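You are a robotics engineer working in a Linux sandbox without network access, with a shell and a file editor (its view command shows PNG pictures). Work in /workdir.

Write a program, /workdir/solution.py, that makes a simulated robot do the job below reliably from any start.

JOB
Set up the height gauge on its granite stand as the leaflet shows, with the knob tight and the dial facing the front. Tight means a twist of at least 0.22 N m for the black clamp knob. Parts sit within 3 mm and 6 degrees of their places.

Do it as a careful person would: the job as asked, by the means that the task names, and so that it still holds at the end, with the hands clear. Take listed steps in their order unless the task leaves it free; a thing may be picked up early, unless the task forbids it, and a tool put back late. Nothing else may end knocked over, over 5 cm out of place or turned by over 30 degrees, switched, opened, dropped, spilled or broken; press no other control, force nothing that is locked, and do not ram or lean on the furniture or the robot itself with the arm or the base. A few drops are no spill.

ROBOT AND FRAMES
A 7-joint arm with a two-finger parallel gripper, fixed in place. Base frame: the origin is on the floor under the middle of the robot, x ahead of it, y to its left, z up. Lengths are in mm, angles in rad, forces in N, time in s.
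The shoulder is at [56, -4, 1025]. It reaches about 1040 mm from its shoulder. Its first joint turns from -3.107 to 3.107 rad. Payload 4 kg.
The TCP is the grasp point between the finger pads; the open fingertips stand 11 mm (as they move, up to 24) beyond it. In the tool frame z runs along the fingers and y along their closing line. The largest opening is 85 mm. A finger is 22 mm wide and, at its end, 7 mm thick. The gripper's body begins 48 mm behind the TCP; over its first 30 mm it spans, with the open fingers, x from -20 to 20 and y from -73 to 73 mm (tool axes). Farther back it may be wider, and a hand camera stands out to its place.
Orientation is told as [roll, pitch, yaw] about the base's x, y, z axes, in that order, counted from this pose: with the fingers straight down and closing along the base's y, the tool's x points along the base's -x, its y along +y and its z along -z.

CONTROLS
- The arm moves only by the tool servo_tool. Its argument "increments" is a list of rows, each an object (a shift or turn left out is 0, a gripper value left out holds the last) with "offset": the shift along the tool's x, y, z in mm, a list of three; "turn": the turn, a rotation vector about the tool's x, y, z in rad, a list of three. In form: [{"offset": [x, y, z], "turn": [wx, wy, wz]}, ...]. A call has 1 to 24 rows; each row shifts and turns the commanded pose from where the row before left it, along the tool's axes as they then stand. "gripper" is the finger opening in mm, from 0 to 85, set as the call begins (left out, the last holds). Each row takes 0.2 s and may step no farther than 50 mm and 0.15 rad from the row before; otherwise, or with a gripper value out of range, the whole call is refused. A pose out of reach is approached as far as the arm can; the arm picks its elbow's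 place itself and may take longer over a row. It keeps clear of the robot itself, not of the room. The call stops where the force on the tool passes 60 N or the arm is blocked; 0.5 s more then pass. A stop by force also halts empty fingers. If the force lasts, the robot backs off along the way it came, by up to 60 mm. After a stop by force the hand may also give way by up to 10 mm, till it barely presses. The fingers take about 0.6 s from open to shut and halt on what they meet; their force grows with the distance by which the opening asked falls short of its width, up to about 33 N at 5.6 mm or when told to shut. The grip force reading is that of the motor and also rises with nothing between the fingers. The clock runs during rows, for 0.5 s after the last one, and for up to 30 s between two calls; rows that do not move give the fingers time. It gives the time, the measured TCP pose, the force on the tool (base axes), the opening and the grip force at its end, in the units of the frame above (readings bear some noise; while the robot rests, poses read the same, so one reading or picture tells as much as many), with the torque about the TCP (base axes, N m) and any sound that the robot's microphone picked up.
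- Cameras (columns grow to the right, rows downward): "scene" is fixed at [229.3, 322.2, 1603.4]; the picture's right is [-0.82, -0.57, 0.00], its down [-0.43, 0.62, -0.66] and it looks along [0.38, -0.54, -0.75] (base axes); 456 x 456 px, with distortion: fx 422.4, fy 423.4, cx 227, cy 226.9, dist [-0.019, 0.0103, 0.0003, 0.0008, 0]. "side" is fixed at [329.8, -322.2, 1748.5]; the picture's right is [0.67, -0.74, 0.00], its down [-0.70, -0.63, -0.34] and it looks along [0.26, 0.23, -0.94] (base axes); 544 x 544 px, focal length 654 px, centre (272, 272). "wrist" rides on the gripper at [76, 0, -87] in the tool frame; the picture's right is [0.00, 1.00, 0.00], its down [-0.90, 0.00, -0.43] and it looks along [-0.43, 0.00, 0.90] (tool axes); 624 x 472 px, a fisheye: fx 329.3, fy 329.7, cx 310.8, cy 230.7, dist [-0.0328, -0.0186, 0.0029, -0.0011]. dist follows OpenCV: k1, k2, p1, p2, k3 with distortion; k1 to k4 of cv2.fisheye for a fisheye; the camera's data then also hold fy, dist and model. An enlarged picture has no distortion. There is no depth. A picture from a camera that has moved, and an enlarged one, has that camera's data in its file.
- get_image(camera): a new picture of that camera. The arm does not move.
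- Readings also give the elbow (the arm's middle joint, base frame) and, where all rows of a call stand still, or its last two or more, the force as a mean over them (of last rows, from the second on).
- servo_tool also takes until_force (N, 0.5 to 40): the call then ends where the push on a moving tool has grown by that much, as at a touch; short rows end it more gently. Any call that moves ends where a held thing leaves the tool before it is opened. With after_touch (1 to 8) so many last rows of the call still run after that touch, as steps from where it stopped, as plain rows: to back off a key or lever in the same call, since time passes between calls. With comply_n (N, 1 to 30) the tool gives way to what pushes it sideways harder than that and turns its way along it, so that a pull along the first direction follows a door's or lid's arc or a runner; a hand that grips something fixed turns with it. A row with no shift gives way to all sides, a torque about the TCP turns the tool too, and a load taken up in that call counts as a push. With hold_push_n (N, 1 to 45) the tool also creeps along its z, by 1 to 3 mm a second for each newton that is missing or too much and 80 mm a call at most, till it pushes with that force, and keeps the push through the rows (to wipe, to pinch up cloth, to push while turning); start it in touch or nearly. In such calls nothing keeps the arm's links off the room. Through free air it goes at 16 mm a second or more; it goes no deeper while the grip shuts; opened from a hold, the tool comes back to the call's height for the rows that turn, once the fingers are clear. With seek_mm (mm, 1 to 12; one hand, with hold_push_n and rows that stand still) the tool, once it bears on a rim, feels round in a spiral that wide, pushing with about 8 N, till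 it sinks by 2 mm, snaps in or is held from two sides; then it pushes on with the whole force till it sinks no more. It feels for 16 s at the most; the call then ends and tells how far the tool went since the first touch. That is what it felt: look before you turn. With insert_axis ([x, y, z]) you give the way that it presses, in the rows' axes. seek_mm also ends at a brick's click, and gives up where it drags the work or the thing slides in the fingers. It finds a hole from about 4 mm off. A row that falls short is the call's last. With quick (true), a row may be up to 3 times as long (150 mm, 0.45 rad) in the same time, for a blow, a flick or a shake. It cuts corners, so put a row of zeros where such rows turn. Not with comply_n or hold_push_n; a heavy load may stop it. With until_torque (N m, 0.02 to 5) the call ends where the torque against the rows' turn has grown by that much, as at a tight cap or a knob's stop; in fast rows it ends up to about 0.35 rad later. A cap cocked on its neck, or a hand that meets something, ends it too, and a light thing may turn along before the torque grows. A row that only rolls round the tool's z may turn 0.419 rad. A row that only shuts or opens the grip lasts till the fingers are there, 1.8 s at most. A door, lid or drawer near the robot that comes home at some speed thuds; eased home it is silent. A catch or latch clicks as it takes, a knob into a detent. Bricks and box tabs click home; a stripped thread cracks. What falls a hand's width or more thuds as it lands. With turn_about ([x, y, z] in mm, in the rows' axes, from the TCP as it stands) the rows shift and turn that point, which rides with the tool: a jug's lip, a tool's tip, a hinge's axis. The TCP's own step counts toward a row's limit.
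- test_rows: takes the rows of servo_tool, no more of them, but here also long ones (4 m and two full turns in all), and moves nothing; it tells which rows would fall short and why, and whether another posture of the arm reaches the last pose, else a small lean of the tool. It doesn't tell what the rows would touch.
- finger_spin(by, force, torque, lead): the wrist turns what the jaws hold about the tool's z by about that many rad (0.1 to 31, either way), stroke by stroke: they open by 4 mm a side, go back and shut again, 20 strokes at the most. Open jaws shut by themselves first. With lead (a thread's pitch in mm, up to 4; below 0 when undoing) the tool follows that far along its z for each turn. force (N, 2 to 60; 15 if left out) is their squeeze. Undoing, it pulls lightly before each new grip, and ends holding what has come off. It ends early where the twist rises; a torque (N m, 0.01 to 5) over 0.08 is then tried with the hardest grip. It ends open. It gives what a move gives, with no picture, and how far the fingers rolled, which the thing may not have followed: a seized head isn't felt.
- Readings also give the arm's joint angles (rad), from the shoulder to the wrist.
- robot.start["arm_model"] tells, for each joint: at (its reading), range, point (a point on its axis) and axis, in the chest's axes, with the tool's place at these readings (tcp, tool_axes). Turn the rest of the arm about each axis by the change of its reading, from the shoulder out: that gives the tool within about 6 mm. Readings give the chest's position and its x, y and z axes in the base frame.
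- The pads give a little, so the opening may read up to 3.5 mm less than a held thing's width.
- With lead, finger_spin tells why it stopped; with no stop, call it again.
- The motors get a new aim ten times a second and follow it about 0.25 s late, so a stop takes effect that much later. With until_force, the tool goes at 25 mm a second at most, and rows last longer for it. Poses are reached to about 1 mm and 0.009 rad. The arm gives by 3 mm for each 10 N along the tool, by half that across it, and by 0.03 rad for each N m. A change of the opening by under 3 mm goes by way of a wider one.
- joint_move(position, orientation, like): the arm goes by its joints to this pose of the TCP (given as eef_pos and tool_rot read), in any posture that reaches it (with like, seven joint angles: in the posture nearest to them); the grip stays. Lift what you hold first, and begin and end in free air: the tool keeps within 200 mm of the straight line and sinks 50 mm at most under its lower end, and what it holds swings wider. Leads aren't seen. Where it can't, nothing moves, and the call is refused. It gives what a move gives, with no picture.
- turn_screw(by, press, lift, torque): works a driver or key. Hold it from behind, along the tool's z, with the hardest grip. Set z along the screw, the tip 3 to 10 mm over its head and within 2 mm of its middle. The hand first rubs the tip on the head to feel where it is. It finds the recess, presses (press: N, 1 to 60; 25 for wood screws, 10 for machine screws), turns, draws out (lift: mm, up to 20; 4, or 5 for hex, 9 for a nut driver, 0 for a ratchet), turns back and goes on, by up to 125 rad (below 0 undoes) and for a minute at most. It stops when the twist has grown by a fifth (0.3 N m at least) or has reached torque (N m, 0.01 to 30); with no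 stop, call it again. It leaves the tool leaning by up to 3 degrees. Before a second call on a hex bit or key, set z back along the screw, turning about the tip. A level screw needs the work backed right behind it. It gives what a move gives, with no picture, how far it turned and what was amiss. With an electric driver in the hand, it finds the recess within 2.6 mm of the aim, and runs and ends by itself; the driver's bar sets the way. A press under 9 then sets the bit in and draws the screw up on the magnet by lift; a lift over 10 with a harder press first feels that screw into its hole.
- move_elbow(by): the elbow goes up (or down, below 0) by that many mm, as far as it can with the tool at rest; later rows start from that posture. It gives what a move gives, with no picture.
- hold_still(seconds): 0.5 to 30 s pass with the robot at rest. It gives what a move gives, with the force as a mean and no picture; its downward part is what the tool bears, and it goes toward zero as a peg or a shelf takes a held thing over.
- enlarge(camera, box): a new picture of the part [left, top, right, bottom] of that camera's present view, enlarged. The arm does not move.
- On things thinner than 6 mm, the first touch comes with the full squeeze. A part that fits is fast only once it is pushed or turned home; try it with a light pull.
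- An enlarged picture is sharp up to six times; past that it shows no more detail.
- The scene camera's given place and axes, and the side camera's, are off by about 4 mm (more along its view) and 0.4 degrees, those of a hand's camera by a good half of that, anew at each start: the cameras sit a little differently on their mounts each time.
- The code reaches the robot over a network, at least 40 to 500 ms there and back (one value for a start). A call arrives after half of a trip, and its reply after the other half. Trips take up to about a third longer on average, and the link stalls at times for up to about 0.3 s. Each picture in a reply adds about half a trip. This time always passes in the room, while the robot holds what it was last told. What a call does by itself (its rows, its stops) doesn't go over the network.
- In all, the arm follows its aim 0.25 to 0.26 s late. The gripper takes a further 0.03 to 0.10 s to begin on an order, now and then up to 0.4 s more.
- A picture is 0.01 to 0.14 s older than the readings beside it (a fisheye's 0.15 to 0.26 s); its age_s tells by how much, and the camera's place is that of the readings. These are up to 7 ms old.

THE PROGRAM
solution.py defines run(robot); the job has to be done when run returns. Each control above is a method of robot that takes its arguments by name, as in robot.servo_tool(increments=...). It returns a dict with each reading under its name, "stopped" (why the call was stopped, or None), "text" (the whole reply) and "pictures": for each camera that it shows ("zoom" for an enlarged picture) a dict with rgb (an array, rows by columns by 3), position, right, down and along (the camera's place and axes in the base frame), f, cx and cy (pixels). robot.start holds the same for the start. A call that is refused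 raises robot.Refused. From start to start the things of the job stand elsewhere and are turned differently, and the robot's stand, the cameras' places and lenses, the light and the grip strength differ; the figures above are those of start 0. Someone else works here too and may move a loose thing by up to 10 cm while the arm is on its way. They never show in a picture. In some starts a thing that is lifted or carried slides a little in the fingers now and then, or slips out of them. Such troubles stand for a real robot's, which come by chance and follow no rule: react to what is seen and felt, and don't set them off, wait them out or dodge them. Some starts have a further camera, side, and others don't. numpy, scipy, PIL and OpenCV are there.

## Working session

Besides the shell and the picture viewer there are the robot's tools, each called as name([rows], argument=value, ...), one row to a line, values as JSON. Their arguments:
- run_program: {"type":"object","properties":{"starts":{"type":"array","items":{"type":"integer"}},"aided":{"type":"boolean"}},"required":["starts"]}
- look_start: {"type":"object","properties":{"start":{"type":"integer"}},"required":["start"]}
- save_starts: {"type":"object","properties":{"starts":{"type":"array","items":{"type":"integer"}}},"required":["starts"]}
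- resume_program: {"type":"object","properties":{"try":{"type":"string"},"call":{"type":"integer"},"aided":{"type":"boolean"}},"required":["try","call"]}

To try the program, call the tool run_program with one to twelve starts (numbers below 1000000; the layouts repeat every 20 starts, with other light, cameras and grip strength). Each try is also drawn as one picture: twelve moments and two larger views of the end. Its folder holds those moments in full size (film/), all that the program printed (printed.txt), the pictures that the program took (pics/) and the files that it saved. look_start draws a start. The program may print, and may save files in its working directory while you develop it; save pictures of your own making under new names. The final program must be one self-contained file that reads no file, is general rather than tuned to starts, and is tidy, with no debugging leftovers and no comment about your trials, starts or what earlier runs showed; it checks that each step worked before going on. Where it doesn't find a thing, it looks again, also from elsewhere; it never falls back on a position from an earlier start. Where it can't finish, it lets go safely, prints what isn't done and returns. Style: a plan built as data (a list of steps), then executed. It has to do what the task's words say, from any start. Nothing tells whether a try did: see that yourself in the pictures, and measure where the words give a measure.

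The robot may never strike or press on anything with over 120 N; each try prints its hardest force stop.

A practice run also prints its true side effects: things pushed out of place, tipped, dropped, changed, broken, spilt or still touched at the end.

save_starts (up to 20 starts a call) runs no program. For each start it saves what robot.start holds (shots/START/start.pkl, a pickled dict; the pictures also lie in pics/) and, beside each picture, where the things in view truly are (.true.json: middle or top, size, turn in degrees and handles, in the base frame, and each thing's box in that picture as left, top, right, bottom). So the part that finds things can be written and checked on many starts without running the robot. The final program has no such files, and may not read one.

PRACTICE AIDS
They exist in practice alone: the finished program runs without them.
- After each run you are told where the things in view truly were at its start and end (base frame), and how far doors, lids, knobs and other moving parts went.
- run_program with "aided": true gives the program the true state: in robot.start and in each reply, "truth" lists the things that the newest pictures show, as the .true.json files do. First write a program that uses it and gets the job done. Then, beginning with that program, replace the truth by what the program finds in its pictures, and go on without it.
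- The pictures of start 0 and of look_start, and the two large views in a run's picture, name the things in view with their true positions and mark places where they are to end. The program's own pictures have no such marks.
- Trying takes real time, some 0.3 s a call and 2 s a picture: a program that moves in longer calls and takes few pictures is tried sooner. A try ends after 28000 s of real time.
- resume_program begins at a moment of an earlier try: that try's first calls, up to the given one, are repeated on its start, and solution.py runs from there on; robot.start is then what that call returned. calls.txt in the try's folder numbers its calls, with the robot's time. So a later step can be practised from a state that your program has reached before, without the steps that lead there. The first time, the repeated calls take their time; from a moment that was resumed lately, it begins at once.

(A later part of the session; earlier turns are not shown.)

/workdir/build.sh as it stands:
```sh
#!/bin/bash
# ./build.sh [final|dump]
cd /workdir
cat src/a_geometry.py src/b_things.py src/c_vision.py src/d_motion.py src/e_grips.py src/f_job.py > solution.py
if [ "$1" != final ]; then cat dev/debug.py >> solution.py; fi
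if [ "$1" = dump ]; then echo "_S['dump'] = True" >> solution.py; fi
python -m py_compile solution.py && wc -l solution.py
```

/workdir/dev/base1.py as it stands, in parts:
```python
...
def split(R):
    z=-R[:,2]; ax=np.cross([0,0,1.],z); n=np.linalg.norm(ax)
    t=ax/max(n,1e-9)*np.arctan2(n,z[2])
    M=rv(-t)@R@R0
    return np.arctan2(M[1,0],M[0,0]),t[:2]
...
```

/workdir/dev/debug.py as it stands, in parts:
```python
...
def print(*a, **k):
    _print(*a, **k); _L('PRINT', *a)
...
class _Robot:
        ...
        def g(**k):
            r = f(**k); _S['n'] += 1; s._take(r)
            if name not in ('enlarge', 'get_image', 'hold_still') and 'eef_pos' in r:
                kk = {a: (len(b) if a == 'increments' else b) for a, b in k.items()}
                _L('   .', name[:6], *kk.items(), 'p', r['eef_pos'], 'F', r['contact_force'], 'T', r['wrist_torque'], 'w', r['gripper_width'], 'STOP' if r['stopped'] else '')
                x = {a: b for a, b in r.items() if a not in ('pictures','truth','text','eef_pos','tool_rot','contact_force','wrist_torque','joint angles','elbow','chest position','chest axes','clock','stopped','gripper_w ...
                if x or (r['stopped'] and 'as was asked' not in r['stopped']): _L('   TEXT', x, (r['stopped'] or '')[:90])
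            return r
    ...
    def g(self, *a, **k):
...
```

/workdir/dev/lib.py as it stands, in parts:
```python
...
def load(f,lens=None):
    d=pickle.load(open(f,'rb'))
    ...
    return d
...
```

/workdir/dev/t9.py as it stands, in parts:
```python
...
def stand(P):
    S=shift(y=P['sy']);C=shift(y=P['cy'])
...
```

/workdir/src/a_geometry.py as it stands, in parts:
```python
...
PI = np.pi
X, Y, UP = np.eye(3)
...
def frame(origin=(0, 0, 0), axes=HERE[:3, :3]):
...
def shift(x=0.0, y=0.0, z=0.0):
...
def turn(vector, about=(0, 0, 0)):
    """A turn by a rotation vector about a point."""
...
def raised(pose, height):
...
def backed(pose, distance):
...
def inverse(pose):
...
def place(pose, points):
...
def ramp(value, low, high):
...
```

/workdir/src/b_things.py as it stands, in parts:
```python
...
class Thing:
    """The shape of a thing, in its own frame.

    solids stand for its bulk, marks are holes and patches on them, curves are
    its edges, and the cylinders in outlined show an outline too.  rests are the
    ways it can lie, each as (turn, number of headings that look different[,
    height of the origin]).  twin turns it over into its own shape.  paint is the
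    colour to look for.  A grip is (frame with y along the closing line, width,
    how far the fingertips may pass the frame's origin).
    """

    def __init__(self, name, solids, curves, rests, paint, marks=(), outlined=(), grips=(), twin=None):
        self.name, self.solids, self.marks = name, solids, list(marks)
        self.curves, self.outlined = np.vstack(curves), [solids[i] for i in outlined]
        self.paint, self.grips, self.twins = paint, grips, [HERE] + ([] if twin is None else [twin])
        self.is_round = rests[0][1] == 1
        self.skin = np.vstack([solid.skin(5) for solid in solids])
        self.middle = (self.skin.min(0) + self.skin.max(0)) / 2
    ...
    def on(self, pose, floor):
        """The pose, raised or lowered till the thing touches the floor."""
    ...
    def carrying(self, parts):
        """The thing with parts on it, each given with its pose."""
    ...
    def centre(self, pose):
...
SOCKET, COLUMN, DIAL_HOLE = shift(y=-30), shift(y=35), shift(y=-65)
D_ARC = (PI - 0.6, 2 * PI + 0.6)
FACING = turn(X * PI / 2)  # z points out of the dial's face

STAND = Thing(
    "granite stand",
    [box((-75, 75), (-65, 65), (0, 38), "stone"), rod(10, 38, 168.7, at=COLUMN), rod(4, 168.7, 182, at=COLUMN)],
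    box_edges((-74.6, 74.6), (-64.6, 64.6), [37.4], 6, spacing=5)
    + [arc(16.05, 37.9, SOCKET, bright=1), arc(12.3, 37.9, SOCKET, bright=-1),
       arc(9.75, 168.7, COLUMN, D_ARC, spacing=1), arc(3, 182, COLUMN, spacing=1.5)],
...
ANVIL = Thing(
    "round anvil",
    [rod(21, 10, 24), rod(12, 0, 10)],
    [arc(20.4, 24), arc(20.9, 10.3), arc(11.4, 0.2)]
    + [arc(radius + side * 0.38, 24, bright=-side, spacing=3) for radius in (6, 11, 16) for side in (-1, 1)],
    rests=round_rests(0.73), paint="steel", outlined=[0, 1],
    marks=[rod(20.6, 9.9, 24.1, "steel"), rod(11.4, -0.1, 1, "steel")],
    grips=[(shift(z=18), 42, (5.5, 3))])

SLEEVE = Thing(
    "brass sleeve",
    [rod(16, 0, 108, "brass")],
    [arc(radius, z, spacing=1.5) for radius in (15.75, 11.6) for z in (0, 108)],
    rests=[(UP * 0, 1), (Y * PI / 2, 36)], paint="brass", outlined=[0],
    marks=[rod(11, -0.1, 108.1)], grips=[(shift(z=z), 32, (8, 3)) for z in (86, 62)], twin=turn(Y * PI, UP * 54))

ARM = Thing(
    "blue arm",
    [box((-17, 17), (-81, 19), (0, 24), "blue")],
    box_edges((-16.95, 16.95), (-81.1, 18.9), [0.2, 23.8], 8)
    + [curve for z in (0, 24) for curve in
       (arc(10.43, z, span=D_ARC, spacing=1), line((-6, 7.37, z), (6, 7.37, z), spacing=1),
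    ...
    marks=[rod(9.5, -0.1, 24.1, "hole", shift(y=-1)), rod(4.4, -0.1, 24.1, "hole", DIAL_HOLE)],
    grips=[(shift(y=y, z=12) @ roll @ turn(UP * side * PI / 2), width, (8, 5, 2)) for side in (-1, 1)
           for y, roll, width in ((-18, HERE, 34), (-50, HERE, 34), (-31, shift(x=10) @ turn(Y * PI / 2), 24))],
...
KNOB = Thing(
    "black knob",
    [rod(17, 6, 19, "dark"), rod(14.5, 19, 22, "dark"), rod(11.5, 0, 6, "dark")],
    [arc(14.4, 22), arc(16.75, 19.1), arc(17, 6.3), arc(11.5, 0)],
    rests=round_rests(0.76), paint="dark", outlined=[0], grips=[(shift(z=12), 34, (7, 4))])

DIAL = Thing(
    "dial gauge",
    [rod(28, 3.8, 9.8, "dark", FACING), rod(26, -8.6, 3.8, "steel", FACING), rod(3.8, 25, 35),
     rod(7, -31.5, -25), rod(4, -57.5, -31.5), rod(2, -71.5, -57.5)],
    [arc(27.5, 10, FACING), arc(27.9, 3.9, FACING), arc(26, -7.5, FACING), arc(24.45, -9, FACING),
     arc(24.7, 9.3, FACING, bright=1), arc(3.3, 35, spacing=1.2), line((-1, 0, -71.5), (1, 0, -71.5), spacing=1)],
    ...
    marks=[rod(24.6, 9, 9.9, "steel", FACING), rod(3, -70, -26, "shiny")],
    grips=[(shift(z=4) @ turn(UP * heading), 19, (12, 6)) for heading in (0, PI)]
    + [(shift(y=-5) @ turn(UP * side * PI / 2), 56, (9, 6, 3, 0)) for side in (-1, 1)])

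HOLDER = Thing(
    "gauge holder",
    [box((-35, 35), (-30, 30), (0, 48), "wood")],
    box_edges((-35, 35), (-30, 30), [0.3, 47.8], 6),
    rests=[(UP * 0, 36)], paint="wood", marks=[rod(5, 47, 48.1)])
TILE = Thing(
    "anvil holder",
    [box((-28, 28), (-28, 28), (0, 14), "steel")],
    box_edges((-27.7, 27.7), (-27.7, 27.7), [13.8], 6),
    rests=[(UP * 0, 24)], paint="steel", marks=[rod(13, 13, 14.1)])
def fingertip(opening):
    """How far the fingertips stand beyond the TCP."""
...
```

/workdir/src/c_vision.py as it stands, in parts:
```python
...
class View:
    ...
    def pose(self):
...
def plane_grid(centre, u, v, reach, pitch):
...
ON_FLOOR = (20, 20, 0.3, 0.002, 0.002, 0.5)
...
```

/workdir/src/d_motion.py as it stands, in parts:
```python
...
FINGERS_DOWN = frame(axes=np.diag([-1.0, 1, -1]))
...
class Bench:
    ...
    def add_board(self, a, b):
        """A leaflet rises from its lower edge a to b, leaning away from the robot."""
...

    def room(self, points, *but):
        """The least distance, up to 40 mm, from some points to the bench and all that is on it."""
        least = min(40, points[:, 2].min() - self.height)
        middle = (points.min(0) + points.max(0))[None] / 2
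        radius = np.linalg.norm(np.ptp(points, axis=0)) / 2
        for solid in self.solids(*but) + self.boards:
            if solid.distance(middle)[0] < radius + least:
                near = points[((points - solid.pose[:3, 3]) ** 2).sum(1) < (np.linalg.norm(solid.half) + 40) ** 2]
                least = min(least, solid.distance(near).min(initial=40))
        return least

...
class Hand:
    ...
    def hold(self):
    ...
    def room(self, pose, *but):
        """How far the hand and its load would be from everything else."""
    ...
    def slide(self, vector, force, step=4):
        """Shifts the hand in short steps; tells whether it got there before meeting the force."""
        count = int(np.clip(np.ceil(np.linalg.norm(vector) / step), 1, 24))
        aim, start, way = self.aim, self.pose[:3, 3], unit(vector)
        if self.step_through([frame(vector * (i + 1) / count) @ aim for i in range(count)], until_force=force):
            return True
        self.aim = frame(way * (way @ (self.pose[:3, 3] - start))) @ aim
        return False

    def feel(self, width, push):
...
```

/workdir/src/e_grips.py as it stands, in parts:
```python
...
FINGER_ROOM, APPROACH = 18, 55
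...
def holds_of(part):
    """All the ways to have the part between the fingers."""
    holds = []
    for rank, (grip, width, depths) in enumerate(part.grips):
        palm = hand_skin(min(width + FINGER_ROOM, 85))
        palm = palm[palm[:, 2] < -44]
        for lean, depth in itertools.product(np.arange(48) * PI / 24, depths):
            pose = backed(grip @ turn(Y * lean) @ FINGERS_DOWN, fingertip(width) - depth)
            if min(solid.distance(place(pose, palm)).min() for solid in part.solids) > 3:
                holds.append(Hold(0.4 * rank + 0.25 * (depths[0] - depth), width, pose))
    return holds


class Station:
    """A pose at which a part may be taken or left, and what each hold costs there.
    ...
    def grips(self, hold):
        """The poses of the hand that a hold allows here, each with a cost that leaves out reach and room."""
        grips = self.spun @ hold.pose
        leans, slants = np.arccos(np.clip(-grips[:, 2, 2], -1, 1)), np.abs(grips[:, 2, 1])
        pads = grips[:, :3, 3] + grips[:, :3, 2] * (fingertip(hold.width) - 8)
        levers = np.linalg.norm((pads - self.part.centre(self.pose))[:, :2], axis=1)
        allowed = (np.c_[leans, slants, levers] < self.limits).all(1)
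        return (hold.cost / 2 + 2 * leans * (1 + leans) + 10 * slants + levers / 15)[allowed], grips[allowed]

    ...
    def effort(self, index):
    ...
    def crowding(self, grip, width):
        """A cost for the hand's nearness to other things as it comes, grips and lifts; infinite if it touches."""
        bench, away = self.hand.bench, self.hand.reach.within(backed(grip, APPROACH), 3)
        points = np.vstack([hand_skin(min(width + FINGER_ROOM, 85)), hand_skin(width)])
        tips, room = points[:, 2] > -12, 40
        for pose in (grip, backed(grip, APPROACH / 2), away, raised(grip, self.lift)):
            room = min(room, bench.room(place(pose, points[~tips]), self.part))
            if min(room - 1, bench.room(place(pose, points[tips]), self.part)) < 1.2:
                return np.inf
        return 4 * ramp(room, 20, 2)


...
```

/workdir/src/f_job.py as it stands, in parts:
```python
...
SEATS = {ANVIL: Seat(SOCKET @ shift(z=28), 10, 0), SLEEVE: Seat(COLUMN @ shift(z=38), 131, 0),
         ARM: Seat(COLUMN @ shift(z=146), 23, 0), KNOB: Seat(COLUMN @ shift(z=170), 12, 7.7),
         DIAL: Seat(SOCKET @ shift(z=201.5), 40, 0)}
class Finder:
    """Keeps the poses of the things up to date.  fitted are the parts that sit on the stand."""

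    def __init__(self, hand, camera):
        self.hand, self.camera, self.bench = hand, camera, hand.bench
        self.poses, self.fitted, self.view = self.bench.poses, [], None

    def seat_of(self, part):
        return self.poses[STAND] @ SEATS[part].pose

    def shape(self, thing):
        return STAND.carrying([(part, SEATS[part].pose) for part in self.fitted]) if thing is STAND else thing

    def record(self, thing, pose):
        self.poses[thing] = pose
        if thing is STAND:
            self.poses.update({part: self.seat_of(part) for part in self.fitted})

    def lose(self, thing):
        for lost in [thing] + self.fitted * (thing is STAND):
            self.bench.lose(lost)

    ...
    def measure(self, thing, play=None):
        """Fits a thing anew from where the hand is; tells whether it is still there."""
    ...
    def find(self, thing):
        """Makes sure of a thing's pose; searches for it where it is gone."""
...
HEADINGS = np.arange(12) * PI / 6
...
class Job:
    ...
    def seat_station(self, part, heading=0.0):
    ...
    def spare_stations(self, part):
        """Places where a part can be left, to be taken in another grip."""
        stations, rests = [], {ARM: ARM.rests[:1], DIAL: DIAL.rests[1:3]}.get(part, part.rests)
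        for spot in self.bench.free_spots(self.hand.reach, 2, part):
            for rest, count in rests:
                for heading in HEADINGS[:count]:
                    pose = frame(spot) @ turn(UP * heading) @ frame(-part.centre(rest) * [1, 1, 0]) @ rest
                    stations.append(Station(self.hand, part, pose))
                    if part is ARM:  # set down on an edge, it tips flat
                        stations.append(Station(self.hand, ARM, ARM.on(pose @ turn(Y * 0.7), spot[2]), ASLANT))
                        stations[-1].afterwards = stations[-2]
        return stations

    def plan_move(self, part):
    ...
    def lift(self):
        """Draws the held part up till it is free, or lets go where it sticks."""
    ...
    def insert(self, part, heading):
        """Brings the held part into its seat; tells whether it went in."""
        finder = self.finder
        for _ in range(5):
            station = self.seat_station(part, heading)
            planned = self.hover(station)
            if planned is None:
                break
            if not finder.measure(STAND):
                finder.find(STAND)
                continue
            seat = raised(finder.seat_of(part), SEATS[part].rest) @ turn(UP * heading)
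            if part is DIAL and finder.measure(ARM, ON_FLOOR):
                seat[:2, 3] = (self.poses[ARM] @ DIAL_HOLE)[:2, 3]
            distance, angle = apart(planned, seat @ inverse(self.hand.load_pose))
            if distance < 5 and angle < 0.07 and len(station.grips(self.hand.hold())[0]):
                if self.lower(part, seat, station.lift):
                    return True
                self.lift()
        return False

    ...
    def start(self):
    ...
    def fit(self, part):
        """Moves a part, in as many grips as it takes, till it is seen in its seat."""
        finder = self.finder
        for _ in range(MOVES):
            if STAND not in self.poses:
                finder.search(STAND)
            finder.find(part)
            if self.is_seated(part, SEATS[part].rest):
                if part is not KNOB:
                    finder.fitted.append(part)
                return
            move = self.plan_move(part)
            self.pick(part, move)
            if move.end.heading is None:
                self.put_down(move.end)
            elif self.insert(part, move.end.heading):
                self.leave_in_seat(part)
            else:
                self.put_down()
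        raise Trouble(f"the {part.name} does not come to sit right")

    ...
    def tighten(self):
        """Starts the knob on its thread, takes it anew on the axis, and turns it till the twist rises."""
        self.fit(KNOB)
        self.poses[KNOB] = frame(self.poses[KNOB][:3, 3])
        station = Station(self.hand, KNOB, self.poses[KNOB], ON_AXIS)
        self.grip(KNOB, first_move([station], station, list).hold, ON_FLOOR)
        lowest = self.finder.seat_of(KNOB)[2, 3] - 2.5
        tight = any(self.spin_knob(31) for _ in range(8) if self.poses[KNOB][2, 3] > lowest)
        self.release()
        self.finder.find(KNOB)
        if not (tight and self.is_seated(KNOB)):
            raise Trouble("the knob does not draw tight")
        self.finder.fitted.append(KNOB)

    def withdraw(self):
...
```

View /workdir/pics/a.png

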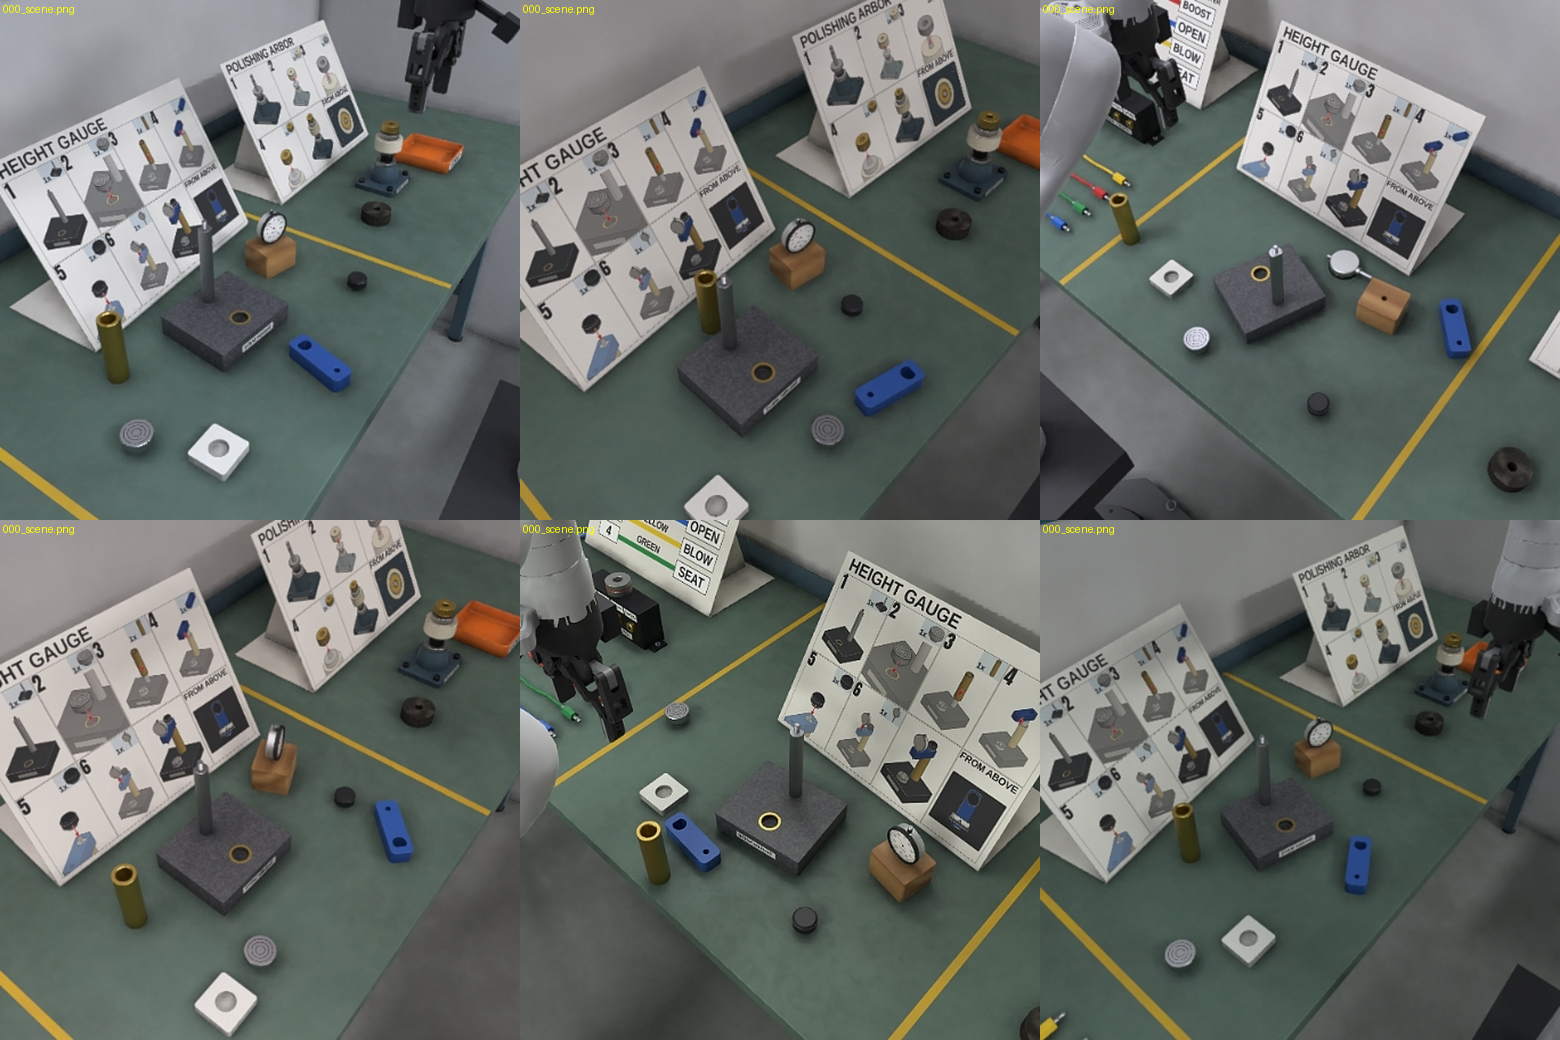

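```bash
cd /workdir && cat > dev/plan.py <<'EOF'
exec(open('/workdir/dev/lib.py').read())
import json
NAMES={STAND:'granite gauge stand',ANVIL:'round anvil',ARM:'blue gauge arm',KNOB:'black clamp knob',DIAL:'dial gauge',SLEEVE:'brass height sleeve',HOLDER:'gauge holder',TILE:'anvil holder'}
class Fake:
    class Refused(Exception): pass
    def __init__(s,n): s.start=pickle.load(open(f'/workdir/shots/{n}/start.pkl','rb'))
def truth(s):
    T={}
    for f in glob.glob(f'/workdir/shots/{s}/pics/*.true.json'):
        d=json.load(open(f))
        for t in (d if isinstance(d,list) else d.get('things',d)): T[t['name']]=t
    return T
def make(n):
    job=Job(Fake(n)); T=truth(n); b=job.bench
    for th,name in NAMES.items():
        t=T.get(name)
        if not t: continue
        R=turn(UP*np.radians(t['yaw']))
        if t['tilt']>45: R=R@turn(X*PI/2)
        p=frame(np.array(t['centre'])-th.centre(R))@R
        b.poses[th]=p if th is DIAL else th.on(p,740)
    if HOLDER not in b.poses and n!=12: b.poses[HOLDER]=frame(b.poses[DIAL][:3,3]*[1,1,0]+UP*740)
    t=T.get('leaflet') or dict(centre=[b.poses[STAND][0,3]+290,b.poses[STAND][1,3],0])
    cands=[t for t in T.values() if 'leaflet' in t['name']]
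    x,y=t['centre'][:2]; x=max(x-60,max(p[0,3] for p in b.poses.values())+60)
    b.add_board(np.array([x,y-210,740.]),np.array([x,y+210,740.]))
    b.grid=plane_grid(np.array([600.0,0,740]),X,Y,660,3.0)[:,90:-90]
    c=b.poses[STAND][:3,3]
    b.mat=(np.abs(b.grid[...,1]-c[1])<300)&(b.grid[...,0]>c[0]-250)&(b.grid[...,0]<x)
    job.hand.opening=85
    return job
def chain(job,part):
    out=[]; t=time.time()
    try:
        for _ in range(6):
            m=job.plan_move(part); g=m.start.pose@m.hold.pose; put=m.end.effort(next(i for i,h in enumerate(holds_of(part)) if h.cost==m.hold.cost and h.width==m.hold.width and m.start.efforts.get(i,(0,None))[1] is m.hold.pose))[1]; e=m.end.pose@put
            out.append('[c%.0f w%d l%d>%d %s]'%(m.cost,m.hold.width,np.degrees(np.arccos(-g[2,2].clip(-1,1))),np.degrees(np.arccos(-e[2,2].clip(-1,1))),'t%d'%np.degrees(np.arccos(m.end.pose[2,2].clip(-1,1))) if m.end.heading is None else 'seat%d'%np.degrees(m.end.heading)))
            job.poses[part]=m.end.afterwards.pose
            if m.end.heading==0: break
    except Trouble as e: out.append('FAIL')
    job.poses[part]=job.finder.seat_of(part)
    return part.name.split()[-1][:4]+''.join(out)+('%.0fs'%(time.time()-t) if time.time()-t>2 else '')
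if __name__=='__main__':
    for n in range(20):
        job=make(n); print(n,*[chain(job,p) for p in SEATS if p in job.poses])
EOF
python dev/plan.py
```

```text
0 anvi[c1 w42 l0>0 seat0] slee[c4 w32 l0>0 seat0]3s arm[c5 w34 l0>0 seat0] knob[c0 w34 l0>0 seat0] gaug[c1 w19 l7>7 seat0]
1 anvi[c1 w42 l0>0 seat0] slee[c4 w32 l0>0 seat0]4s arm[c3 w34 l0>0 seat0] knob[c0 w34 l0>0 seat0] gaug[c1 w19 l0>0 seat0]
2 anvi[c1 w42 l0>0 seat0] slee[c4 w32 l0>0 seat0]4s arm[c3 w34 l0>0 seat0] knob[c0 w34 l0>0 seat0] gaug[c1 w19 l0>0 seat0]
3 anvi[c1 w42 l0>0 seat0] slee[c4 w32 l0>0 seat0]3s arm[c6 w34 l0>0 seat0] knob[c0 w34 l0>0 seat0] gaug[c1 w19 l7>7 seat0]
4 anvi[c1 w42 l0>0 seat0] slee[c4 w32 l7>7 seat0]3s arm[c6 w34 l0>0 seat0] knob[c0 w34 l0>0 seat0] gaug[c2 w56 l7>7 seat0]
5 anvi[c1 w42 l0>0 seat0] slee[c4 w32 l0>0 seat0]3s arm[c3 w34 l0>0 seat0] knob[c0 w34 l0>0 seat0] gaug[c1 w19 l0>0 seat0]
6 anvi[c1 w42 l7>7 seat0] slee[c4 w32 l7>7 seat0] arm[c3 w34 l0>0 seat0] knob[c3 w34 l0>0 seat0] gaug[c1 w19 l0>0 seat0]
7 anvi[c1 w42 l0>0 seat0] slee[c4 w32 l0>0 seat0]3s arm[c3 w34 l0>0 seat0] knob[c0 w34 l0>0 seat0] gaug[c1 w19 l0>0 seat0]
8 anvi[c1 w42 l0>0 seat0] slee[c4 w32 l0>0 seat0]4s arm[c4 w34 l7>7 seat0] knob[c0 w34 l0>0 seat0] gaug[c1 w19 l0>0 seat0]
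9 anvi[c1 w42 l0>0 seat0] slee[c4 w32 l0>0 seat0]3s arm[c6 w34 l0>0 seat0] knob[c0 w34 l0>0 seat0] gaug[c1 w19 l0>0 seat0]
10 anvi[c1 w42 l0>0 seat0] slee[c4 w32 l7>7 seat0]3s arm[c4 w34 l0>0 seat0] knob[c1 w34 l0>0 seat0] gaug[c4 w56 l15>14 seat0]
11 anvi[c2 w42 l7>7 seat0] slee[c4 w32 l0>0 seat0]3s arm[c4 w34 l0>0 seat0] knob[c0 w34 l0>0 seat0] gaug[c4 w19 l15>15 seat0]
12 anvi[c1 w42 l0>0 seat0] slee[c4 w32 l0>0 seat0]3s arm[c3 w34 l0>0 seat0] knob[c0 w34 l0>0 seat0] gaugFAIL6s
13 anvi[c1 w42 l0>0 seat0] slee[c4 w32 l0>0 seat0]3s arm[c4 w34 l0>0 seat0] knob[c0 w34 l0>0 seat0] gaug[c8 w56 l7>7 seat150][c6 w19 l29>29 seat0]11s
14 anvi[c1 w42 l0>0 seat0] slee[c5 w32 l15>14 seat0]2s arm[c3 w34 l7>7 seat0] knob[c5 w34 l0>0 seat0] gaug[c2 w56 l7>7 seat0]
15 anvi[c2 w42 l7>7 seat0] slee[c4 w32 l0>0 seat0]3s arm[c3 w34 l0>0 seat0] knob[c0 w34 l0>0 seat0] gaug[c0 w19 l0>0 seat0]
16 anvi[c1 w42 l0>0 seat0] slee[c4 w32 l0>0 seat0]3s arm[c3 w34 l0>0 seat0] knob[c0 w34 l0>0 seat0] gaug[c0 w19 l0>0 seat0]
17 anvi[c1 w42 l0>0 seat0] slee[c4 w32 l0>0 seat0]3s arm[c3 w34 l0>0 seat0] knob[c2 w34 l0>0 seat0] gaug[c1 w19 l0>0 seat0]
18 anvi[c1 w42 l0>0 seat0] slee[c4 w32 l0>0 seat0]3s arm[c11 w34 l29>29 seat0] knob[c0 w34 l0>0 seat0] gaug[c1 w19 l0>0 seat0]
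19 anvi[c1 w42 l0>0 seat0] slee[c4 w32 l0>0 seat0]3s arm[c3 w34 l0>0 seat0] knob[c0 w34 l0>0 seat0] gaug[c1 w19 l0>0 seat0]
```

```bash
cd /workdir && cat > dev/t11.py <<'EOF'
__name__='x'
exec(open('/workdir/dev/plan.py').read())
job=make(12)
for p in (ANVIL,SLEEVE,ARM,KNOB): job.poses[p]=job.finder.seat_of(p)
print(job.poses[DIAL], place(job.poses[DIAL],DIAL.skin)[:,2].min())
def feas(st):
    out=[]
    for i,h in enumerate(holds_of(DIAL)):
        if st.least[i]<np.inf and st.effort(i)[0]<np.inf: out.append((h.width,int(round(np.degrees(np.arctan2(h.pose[1,2],-h.pose[2,2]))))))
    return sorted(set(out))
print('start',feas(Station(job.hand,DIAL,job.poses[DIAL])))
for h in HEADINGS[::2]: print(int(np.degrees(h)),[a for w,a in feas(job.seat_station(DIAL,h)) if w==56])
for st in job.spare_stations(DIAL)[:12:2]: print(DIAL.centre(st.pose),[a for w,a in feas(st)])
EOF
python dev/t11.py
```

```text
[[  -0.99    0.     -0.1   636.09]
 [  -0.1    -0.      0.99 -176.85]
 [   0.      1.      0.    749.6 ]
 [   0.      0.      0.      1.  ]] 739.8
start [(56, -105), (56, -98), (56, -90), (56, -83), (56, -82)]
0 [-68, -60, -53, -52, -45, -38, -30, -22, -15, -8, -7, 0, 7, 8, 15, 22, 30, 38, 45, 52, 53, 60, 68]
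59 [-38, -30, -22, -15, -8, -7, 0, 7, 8, 15, 22, 30, 38, 45, 52, 53, 60, 68]
119 [-30, -22, -15, -8, -7, 0, 7, 8, 15, 22, 30, 38]
180 [-68, -60, -53, -52, -45, -38, -30, -22, -15, -8, -7, 0, 7, 8, 15, 22, 30, 38, 45, 52, 53, 60, 68]
239 [-68, -60, -53, -52, -45, -38, -30, -22, -15, -8, -7, 0, 7, 8, 15, 22, 30, 38]
300 [-38, -30, -22, -15, -8, -7, 0, 8, 15, 22, 30]
[ 462.  -312.   749.2] [-105, -98, -90, -83, -82, -75]
[ 462.  -312.   749.2] [-105, -98, -90, -82, -75]
[ 462.  -312.   749.2] [-105, -98, -90, -83, -82, -75]
[ 462.  -312.   749.2] [-105, -98, -90, -83, -82, -75]
[ 462.  -312.   749.2] [-105, -98, -90, -83, -75]
[ 462.  -312.   749.2] [-105, -98, -90, -83, -82, -75]
```

```bash
cd /workdir && python - <<'EOF'
def sub(path, old, new, count=1):
    s = open(path).read()
    assert old in s, (path, old)
    open(path, 'w').write(s.replace(old, new, count))
B='src/b_things.py'
sub(B, '''A grip is (frame with y along the closing line, width,
    how far the fingertips may pass the frame's origin).''', '''A grip is (frame with y along the closing line, width,
    bites); a bite tells how far the fingertips pass the frame's origin, and how far
    to the side of it the middle of the pads lies.''')
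sub(B, '42, (5.5, 3))])', '42, [(5.5, 0), (3, 0)])])')
sub(B, 'grips=[(shift(z=z), 32, (8, 3)) for z in (86, 62)], twin=turn(Y * PI, UP * 54))', 'twin=turn(Y * PI, UP * 54),\n    grips=[(shift(z=z), 32, [(8, 0), (3, 0)]) for z in (86, 62)])')
sub(B, 'width, (8, 5, 2)) for side in (-1, 1)', 'width, [(8, 0), (5, 0), (2, 0)]) for side in (-1, 1)')
sub(B, ' grips=[(shift(z=12), 34, (7, 4))])', '\n    grips=[(shift(z=12), 34, [(7, 0), (4, 0)])])')
sub(B, '19, (12, 6)) for heading', '19, [(12, 0), (6, 0)]) for heading')
sub(B, '56, (9, 6, 3, 0)) for side in (-1, 1)])', '56, [(9, 0), (6, 0), (3, 0), (2.3, -8.7), (2.3, 8.7)])\n       for side in (-1, 1)])')
sub('src/e_grips.py', '(grip, width, depths) in', '(grip, width, bites) in')
sub('src/e_grips.py', '''        for lean, depth in itertools.product(np.arange(48) * PI / 24, depths):
            pose = backed(grip @ turn(Y * lean) @ FINGERS_DOWN, fingertip(width) - depth)''', '''        for lean, (depth, aside) in itertools.product(np.arange(48) * PI / 24, bites):
            pose = grip @ turn(Y * lean) @ FINGERS_DOWN @ shift(aside, 0, depth - fingertip(width))''')
sub('src/e_grips.py', '0.4 * rank + 0.25 * (depths[0] - depth)', '0.4 * rank + 0.25 * (bites[0][0] - depth + abs(aside))')
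EOF
python dev/t11.py; cat > dev/t12.py <<'EOF'
__name__='x'
exec(open('/workdir/dev/plan.py').read())
rng=np.random.default_rng(int(sys.argv[1]))
for n in rng.choice(20,int(sys.argv[2]),replace=False):
    job=make(n); out=[]
    for part in SEATS:
        if part not in job.poses: job.poses[part]=job.finder.seat_of(part); continue
        for k,(rest,_) in enumerate(part.rests):
            if k==0 or (part is DIAL and k>3): continue
            for _ in range(200):
                c=job.poses[STAND][:3,3]+np.r_[rng.uniform(-180,60),rng.uniform(-250,250),0]
                pose=frame(c)@turn(UP*rng.uniform(0,7))@rest
                if job.bench.room(place(raised(pose,41),part.skin),part)>39 and job.bench.room(place(raised(pose,12),part.skin),part)>11.9: break
            job.poses[part]=pose; out.append('%d:'%k+chain(job,part))
    print(n,*out,flush=True)
EOF
timeout 550 python dev/t12.py 1 2
```

```text
[[  -0.99    0.     -0.1   636.09]
 [  -0.1    -0.      0.99 -176.85]
 [   0.      1.      0.    749.6 ]
 [   0.      0.      0.      1.  ]] 739.8
start [(56, -135), (56, -128), (56, -120), (56, -112), (56, -105), (56, -98), (56, -90), (56, -83), (56, -82), (56, -75)]
0 [-68, -60, -53, -52, -45, -38, -30, -22, -15, -8, -7, 0, 7, 8, 15, 22, 30, 38, 45, 52, 53, 60, 68]
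59 [-38, -30, -22, -15, -8, -7, 0, 7, 8, 15, 22, 30, 38, 45, 52, 53, 60, 68]
119 [-30, -22, -15, -8, -7, 0, 7, 8, 15, 22, 30, 38]
180 [-68, -60, -53, -52, -45, -38, -30, -22, -15, -8, -7, 0, 7, 8, 15, 22, 30, 38, 45, 52, 53, 60, 68]
239 [-68, -60, -53, -52, -45, -38, -30, -22, -15, -8, -7, 0, 7, 8, 15, 22, 30, 38]
300 [-38, -30, -22, -15, -8, -7, 0, 7, 8, 15, 22, 30]
[ 462.  -312.   749.2] [-120, -112, -105, -98, -90, -83, -82, -75, -68, -60, -53, -52, -45, -38]
[ 462.  -312.   749.2] [-105, -98, -90, -82, -75, -68, -60, -52]
[ 462.  -312.   749.2] [-150, -142, -135, -128, -120, -112, -105, -98, -90, -83, -82, -75, -68, -60, -53, -52, -45, -38]
[ 462.  -312.   749.2] [-150, -142, -135, -128, -120, -112, -105, -98, -90, -83, -82, -75, -68]
[ 462.  -312.   749.2] [-128, -120, -112, -105, -98, -90, -83, -75]
[ 462.  -312.   749.2] [-150, -142, -135, -128, -120, -112, -105, -98, -90, -83, -82, -75, -68, -60, -53, -52, -45, -38, -30]
8 1:anviFAIL22s 2:anvi[c13 w42 l30>30 t89][c7 w42 l14>33 t41][c3 w42 l26>15 seat0]33s 3:anvi[c4 w42 l26>15 seat0] 1:slee[c8 w32 l22>67 seat0] 1:armFAIL8s 1:knob[c19 w34 l22>67 t89][c6 w34 l22>23 t43][c3 w34 l43>0 seat0]18s 2:knob[c8 w34 l7>38 t43][c3 w34 l43>0 seat0] 3:knob[c5 w34 l43>0 seat0] 1:gaug[c16 w56 l30>59 seat90][c0 w19 l0>0 seat0]11s 2:gaug[c12 w56 l22>67 seat270][c1 w19 l0>0 seat0]10s 3:gaug[c6 w19 l23>45 seat0]
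10 1:anviFAIL21s 2:anvi[c7 w42 l22>25 t41][c3 w42 l26>14 seat0]13s 3:anvi[c7 w42 l26>14 seat0] 1:slee[c9 w32 l22>67 seat0] 1:armFAIL4s 1:knob[c19 w34 l22>67 t89][c6 w34 l22>23 t43][c3 w34 l43>0 seat0]13s 2:knob[c6 w34 l14>31 t43][c3 w34 l43>0 seat0] 3:knob[c3 w34 l28>15 t0][c0 w34 l0>0 seat0] 1:gaug[c18 w56 l0>0 t89][c13 w56 l37>52 seat0]10s 2:gaug[c13 w56 l22>67 seat29][c0 w19 l0>0 seat0]10s 3:gaug[c9 w19 l0>67 seat119][c0 w19 l0>0 seat0]10s
```

```bash
cd /workdir && python - <<'EOF'
def sub(path, old, new, count=1):
    s = open(path).read()
    assert old in s, (path, old)
    open(path, 'w').write(s.replace(old, new, count))
B='src/b_things.py'; J='src/f_job.py'; G='src/e_grips.py'; M='src/d_motion.py'
sub(B, 'FACING = turn', 'CORNERS = [(2.3, -8.7), (2.3, 8.7)]  # bites that let a leaning hand grip close to the bench\nFACING = turn')
sub(B, '[(5.5, 0), (3, 0)])', '[(5.5, 0), (3, 0)] + CORNERS)')
sub(B, '[(7, 0), (4, 0)])', '[(7, 0), (4, 0)] + CORNERS)')
sub(B, '''[(9, 0), (6, 0), (3, 0), (2.3, -8.7), (2.3, 8.7)])
       for side''', '''[(9, 0), (6, 0), (3, 0)] + CORNERS) for side''')
sub(J, 'turn(Y * 0.7)', 'turn(Y * -0.75)')
sub(G, '2 * leans * (1 + leans)', '2 * leans + 5 * leans ** 3')
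sub(M, '''    def room(self, points, *but):
        """The least distance, up to 40 mm, from some points to the bench and all that is on it."""
        least = min(40, points[:, 2].min() - self.height)
        middle''', '''    def room(self, points, *but):
        """The least distance, up to 40 mm, from some points to the bench and all that is on it."""
        return min(points[:, 2].min() - self.height, self.gap(points, *but))

    def gap(self, points, *but):
        """The least distance, up to 40 mm, from some points to what is on the bench."""
        least, middle''')
sub(M, 'least, middle = (points.min(0) + points.max(0))[None] / 2', 'least, middle = 40, (points.min(0) + points.max(0))[None] / 2')
sub(G, '''        tips, room = points[:, 2] > -12, 40
        for pose in (grip, backed(grip, APPROACH / 2), away, raised(grip, self.lift)):
            room = min(room, bench.room(place(pose, points[~tips]), self.part))
            if min(room - 1, bench.room(place(pose, points[tips]), self.part)) < 1.2:
                return np.inf
        return 4 * ramp(room, 20, 2)''', '''        tips, gap = points[:, 2] > -12, 40
        if place(grip, points)[:, 2].min() < bench.height + 1.2:
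            return np.inf
        for pose in (grip, backed(grip, APPROACH / 2), away, raised(grip, self.lift)):
            gap = min(gap, bench.gap(place(pose, points[~tips]), self.part))
            if min(gap - 1, bench.gap(place(pose, points[tips]), self.part)) < 1.2:
                return np.inf
        return 4 * ramp(gap, 20, 2)''')
# fitted as a dict
sub(J, 'fitted are the parts that sit on the stand.', 'fitted has those of the parts on the stand, in its frame.')
sub(J, 'self.bench.poses, [], None', 'self.bench.poses, {}, None')
sub(J, '''        return self.poses[STAND] @ SEATS[part].pose

    def shape(self, thing):
        return STAND.carrying([(part, SEATS[part].pose) for part in self.fitted]) if thing is STAND else thing
''', '''        seat = self.poses[STAND] @ SEATS[part].pose
        if part is DIAL:
            seat[:2, 3] = (self.poses[ARM] @ DIAL_HOLE)[:2, 3]
        return seat

    def shape(self, thing):
        return STAND.carrying(self.fitted.items()) if thing is STAND else thing
''')
sub(J, '''            self.poses.update({part: self.seat_of(part) for part in self.fitted})

    def lose(self, thing):
        for lost in [thing] + self.fitted * (thing is STAND):
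''', '''            self.poses.update({part: pose @ seat for part, seat in self.fitted.items()})
        elif thing in self.fitted:
            self.fitted[thing] = inverse(self.poses[STAND]) @ pose

    def lose(self, thing):
        for lost in [thing, *self.fitted] if thing is STAND else [thing]:
''')
sub(J, 'finder.fitted.append(part)', 'finder.fitted[part] = SEATS[part].pose')
sub(J, '''        self.finder.fitted.append(KNOB)
''', '''        self.finder.fitted[KNOB] = SEATS[KNOB].pose
        self.finder.find(STAND)
        self.finder.measure(ARM, ON_FLOOR)
''')
sub(J, '''        finder = self.finder
        for _ in range(5):''', '''        finder, is_confirmed = self.finder, False
        for _ in range(5):''')
sub(J, '''            if not finder.measure(STAND):
                finder.find(STAND)
                continue
            seat = raised(finder.seat_of(part), SEATS[part].rest) @ turn(UP * heading)
            if part is DIAL and finder.measure(ARM, ON_FLOOR):
                seat[:2, 3] = (self.poses[ARM] @ DIAL_HOLE)[:2, 3]
''', '''            if not (finder.measure(STAND) or is_confirmed):
                finder.find(STAND)
                is_confirmed = True
                continue
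            if part is DIAL:
                finder.measure(ARM, ON_FLOOR)
            seat = raised(finder.seat_of(part), SEATS[part].rest) @ turn(UP * heading)
''')
sub(J, '''                    return True
                self.lift()
''', '''                    return True
                self.lift()
                is_confirmed = False
''')
EOF
sed -i 's/    job.hand.opening=85/    job.hand.opening=85; b.poses.setdefault(ARM, frame(c+[0,200,0]))/' dev/plan.py
(timeout 550 python dev/t12.py 1 3 > /tmp/a.txt &  timeout 550 python dev/t12.py 2 3 > /tmp/b.txt; wait); cat /tmp/a.txt /tmp/b.txt
```

```text
9 1:anvi[c27 w42 l45>45 t89][c14 w42 l44>45 seat0]14s 2:anvi[c14 w42 l44>45 seat0] 3:anvi[c3 w42 l26>15 seat0] 1:slee[c12 w32 l30>60 seat0] 1:arm[c16 w24 l0>47 t42][c3 w34 l0>0 seat0]7s 1:knob[c20 w34 l52>37 t89][c7 w34 l22>23 t43][c4 w34 l43>0 seat0]10s 2:knob[c7 w34 l22>23 t43][c4 w34 l43>0 seat0] 3:knob[c2 w34 l21>22 t0][c0 w34 l0>0 seat0] 1:gaug[c21 w56 l22>67 seat239][c0 w19 l0>0 seat0]7s 2:gaug[c18 w56 l22>67 seat270][c0 w19 l0>0 seat0]7s 3:gaug[c13 w19 l8>60 seat0]
8 1:anvi[c31 w42 l45>45 t89][c17 w42 l37>52 seat0]14s 2:anvi[c21 w42 l22>67 seat0] 3:anvi[c8 w42 l4>37 seat0] 1:slee[c15 w32 l29>59 seat0] 1:arm[c18 w24 l0>47 t42][c4 w34 l0>0 seat0]8s 1:knob[c21 w34 l44>45 t89][c7 w34 l22>23 t43][c4 w34 l43>0 seat0]14s 2:knob[c7 w34 l22>23 t43][c4 w34 l43>0 seat0] 3:knob[c4 w34 l6>37 t0][c0 w34 l0>0 seat0] 1:gaug[c22 w56 l0>0 t89][c17 w56 l52>37 seat0]7s 2:gaug[c16 w56 l0>0 t89][c13 w56 l44>45 seat270][c1 w19 l0>0 seat0]17s 3:gaug[c9 w19 l15>52 seat0]
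15 1:anvi[c32 w42 l52>37 t89][c16 w42 l37>52 seat0]15s 2:anvi[c17 w42 l29>60 seat0] 3:anvi[c4 w42 l26>15 seat0] 1:slee[c14 w32 l30>60 seat0] 1:arm[c18 w24 l0>47 t42][c3 w34 l0>0 seat0]12s 1:knob[c25 w34 l59>30 t89][c10 w34 l22>23 t43][c6 w34 l43>0 seat0]22s 2:knob[c13 w34 l22>23 t43][c5 w34 l43>0 seat0]3s 3:knob[c8 w34 l43>0 seat0] 1:gaug[c19 w56 l37>52 seat119][c1 w19 l0>0 seat0]6s 2:gaug[c18 w56 l0>0 t89][c13 w56 l44>45 seat0]6s 3:gaug[c8 w19 l38>30 seat0]
4 1:anvi[c26 w42 l52>37 t89][c13 w42 l45>45 seat0]14s 2:anvi[c7 w42 l22>25 t41][c3 w42 l26>15 seat0]17s 3:anvi[c3 w42 l26>15 seat0] 1:slee[c14 w32 l22>67 seat0] 1:arm[c16 w24 l0>47 t42][c3 w34 l0>0 seat0]6s 1:knob[c20 w34 l52>37 t89][c7 w34 l22>23 t43][c4 w34 l43>0 seat0]14s 2:knob[c8 w34 l7>38 t43][c4 w34 l43>0 seat0] 3:knob[c3 w34 l21>22 t0][c0 w34 l0>0 seat0] 1:gaug[c17 w56 l37>52 seat239][c0 w19 l0>0 seat0]6s 2:gaug[c16 w56 l44>45 seat0] 3:gaug[c7 w19 l38>29 seat0]
2 1:anvi[c27 w42 l45>45 t89][c14 w42 l37>52 seat0]18s 2:anvi[c18 w42 l44>45 seat0] 3:anvi[c4 w42 l26>15 seat0] 1:slee[c15 w32 l22>67 seat0] 1:arm[c16 w24 l0>47 t42][c3 w34 l0>0 seat0]9s 1:knob[c20 w34 l52>37 t89][c7 w34 l29>16 t43][c4 w34 l43>0 seat0]15s 2:knob[c10 w34 l37>8 t43][c4 w34 l43>0 seat0]2s 3:knob[c6 w34 l6>6 t43][c4 w34 l43>0 seat0] 1:gaug[c16 w56 l37>52 seat270][c0 w19 l0>0 seat0]7s 2:gaug[c17 w56 l0>0 t89][c12 w56 l45>45 seat270][c0 w19 l0>0 seat0]16s 3:gaug[c9 w19 l15>52 seat0]
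15 1:anvi[c32 w42 l44>45 t89][c16 w42 l37>52 seat0]15s 2:anvi[c21 w42 l22>67 seat0] 3:anvi[c7 w42 l4>37 seat0] 1:slee[c14 w32 l22>67 seat0] 1:arm[c17 w24 l0>47 t42][c3 w34 l0>0 seat0]11s 1:knob[c25 w34 l52>37 t89][c10 w34 l22>23 t43][c6 w34 l43>0 seat0]21s 2:knob[c15 w34 l7>38 t43][c6 w34 l43>0 seat0] 3:knob[c7 w34 l43>0 seat0] 1:gaug[c24 w56 l0>0 t89][c18 w56 l59>30 seat0]5s 2:gaug[c26 w56 l22>67 seat0] 3:gaug[c8 w19 l23>45 seat29][c0 w19 l0>0 seat0]5s
```

```bash
cd /workdir && ./build.sh
```

```text
1769 solution.py
```

run_program(starts=[40,52], aided=true)

```text
start 40: the program ran to its end; ended at 2328 s after 1019 calls; force stops 0; side effects: none; picture: runs/018_start40/film.png
truly, at the start (base frame, mm): granite gauge stand middle [653.0, -102.0, 831.0], turned 103.0 degrees; round anvil middle [480.0, -69.0, 752.0], turned 65.0 degrees; brass height sleeve middle [470.0, -178.0, 794.0], turned -98.0 degrees; blue gauge arm middle [601.0, -366.0, 752.0], turned -96.0 degrees; dial gauge middle [717.0, -245.0, 801.0], turned 177.0 degrees; black clamp knob middle [533.0, -234.0, 751.0], turned -99.0 degrees; anvil holder middle [520.0, 90.0, 747.0], turned -90.0 degrees
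truly, at the end (base frame, mm): granite gauge stand middle [649.0, -103.0, 831.0], turned 102.0 degrees; round anvil middle [678.0, -96.0, 780.0], turned 29.0 degrees; brass height sleeve middle [616.0, -110.0, 832.0], turned 20.0 degrees; blue gauge arm middle [645.0, -104.0, 898.0], turned 102.0 degrees; dial gauge middle [679.0, -96.0, 923.0], turned 103.0 degrees; black clamp knob middle [615.0, -110.0, 921.0], turned -114.0 degrees; anvil holder middle [520.0, 90.0, 747.0], turned -90.0 degrees
put the anvil into the socket: the round anvil slipped out of the fingers
put the sleeve over the column: the brass sleeve does not come to sit right
put the sleeve over the column: the brass sleeve does not come to sit right
put the sleeve over the column: the brass sleeve does not come to sit right
put the sleeve over the column: the brass sleeve slipped out of the fingers
put the sleeve over the column: the brass sleeve sticks
The height gauge is set up.

start 52: the program ran to its end; ended at 2430 s after 1003 calls; force stops 0; side effects: none; picture: runs/018_start52/film.png
truly, at the start (base frame, mm): granite gauge stand middle [501.0, -117.0, 831.0], turned 158.0 degrees; round anvil middle [357.0, -87.0, 752.0], turned -57.0 degrees; brass height sleeve middle [439.0, 170.0, 794.0], turned -6.0 degrees; blue gauge arm middle [643.0, -397.0, 752.0], turned -49.0 degrees; dial gauge middle [638.0, -195.0, 749.0], turned -174.0 degrees; black clamp knob middle [396.0, -307.0, 751.0], turned -90.0 degrees; anvil holder middle [420.0, 40.0, 747.0], turned -90.0 degrees; gauge holder middle [597.0, -285.0, 764.0], turned -81.0 degrees; leaflet middle [790.0, -70.0, 873.0], turned -91.0 degrees
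truly, at the end (base frame, mm): granite gauge stand middle [544.0, -45.0, 831.0], turned 152.0 degrees; round anvil middle [558.0, -19.0, 780.0], turned -27.0 degrees; brass height sleeve middle [528.0, -77.0, 832.0], turned -149.0 degrees; blue gauge arm middle [542.0, -49.0, 898.0], turned 152.0 degrees; dial gauge middle [560.0, 119.0, 749.0], turned -175.0 degrees; black clamp knob middle [528.0, -76.0, 921.0], turned -104.0 degrees; anvil holder middle [420.0, 40.0, 747.0], turned -90.0 degrees; yellow hose plug middle [525.0, 295.0, 748.0], turned -176.0 degrees; red hose plug middle [475.0, 295.0, 748.0], turned -176.0 degrees; green hose plug middle [425.0, 295.0, 748.0], turned -176.0 degrees; leaflet middle [790.0, -70.0, 873.0], turned -91.0 degrees
measure the stand: the stand is not where it was
put the sleeve over the column: the brass sleeve does not come to sit right
put the sleeve over the column: the brass sleeve does not come to sit right
put the dial gauge into the arm, facing the front: the dial gauge slipped out of the fingers
put the dial gauge into the arm, facing the front: the dial gauge slipped out of the fingers
put the dial gauge into the arm, facing the front: the fingers missed the dial gauge
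put the dial gauge into the arm, facing the front: the arm fell short
put the dial gauge into the arm, facing the front: the dial gauge slipped out of the fingers
put the dial gauge into the arm, facing the front: no grip brings the dial gauge to its place
Not done: put the dial gauge into the arm, facing the front; take the hand away
```

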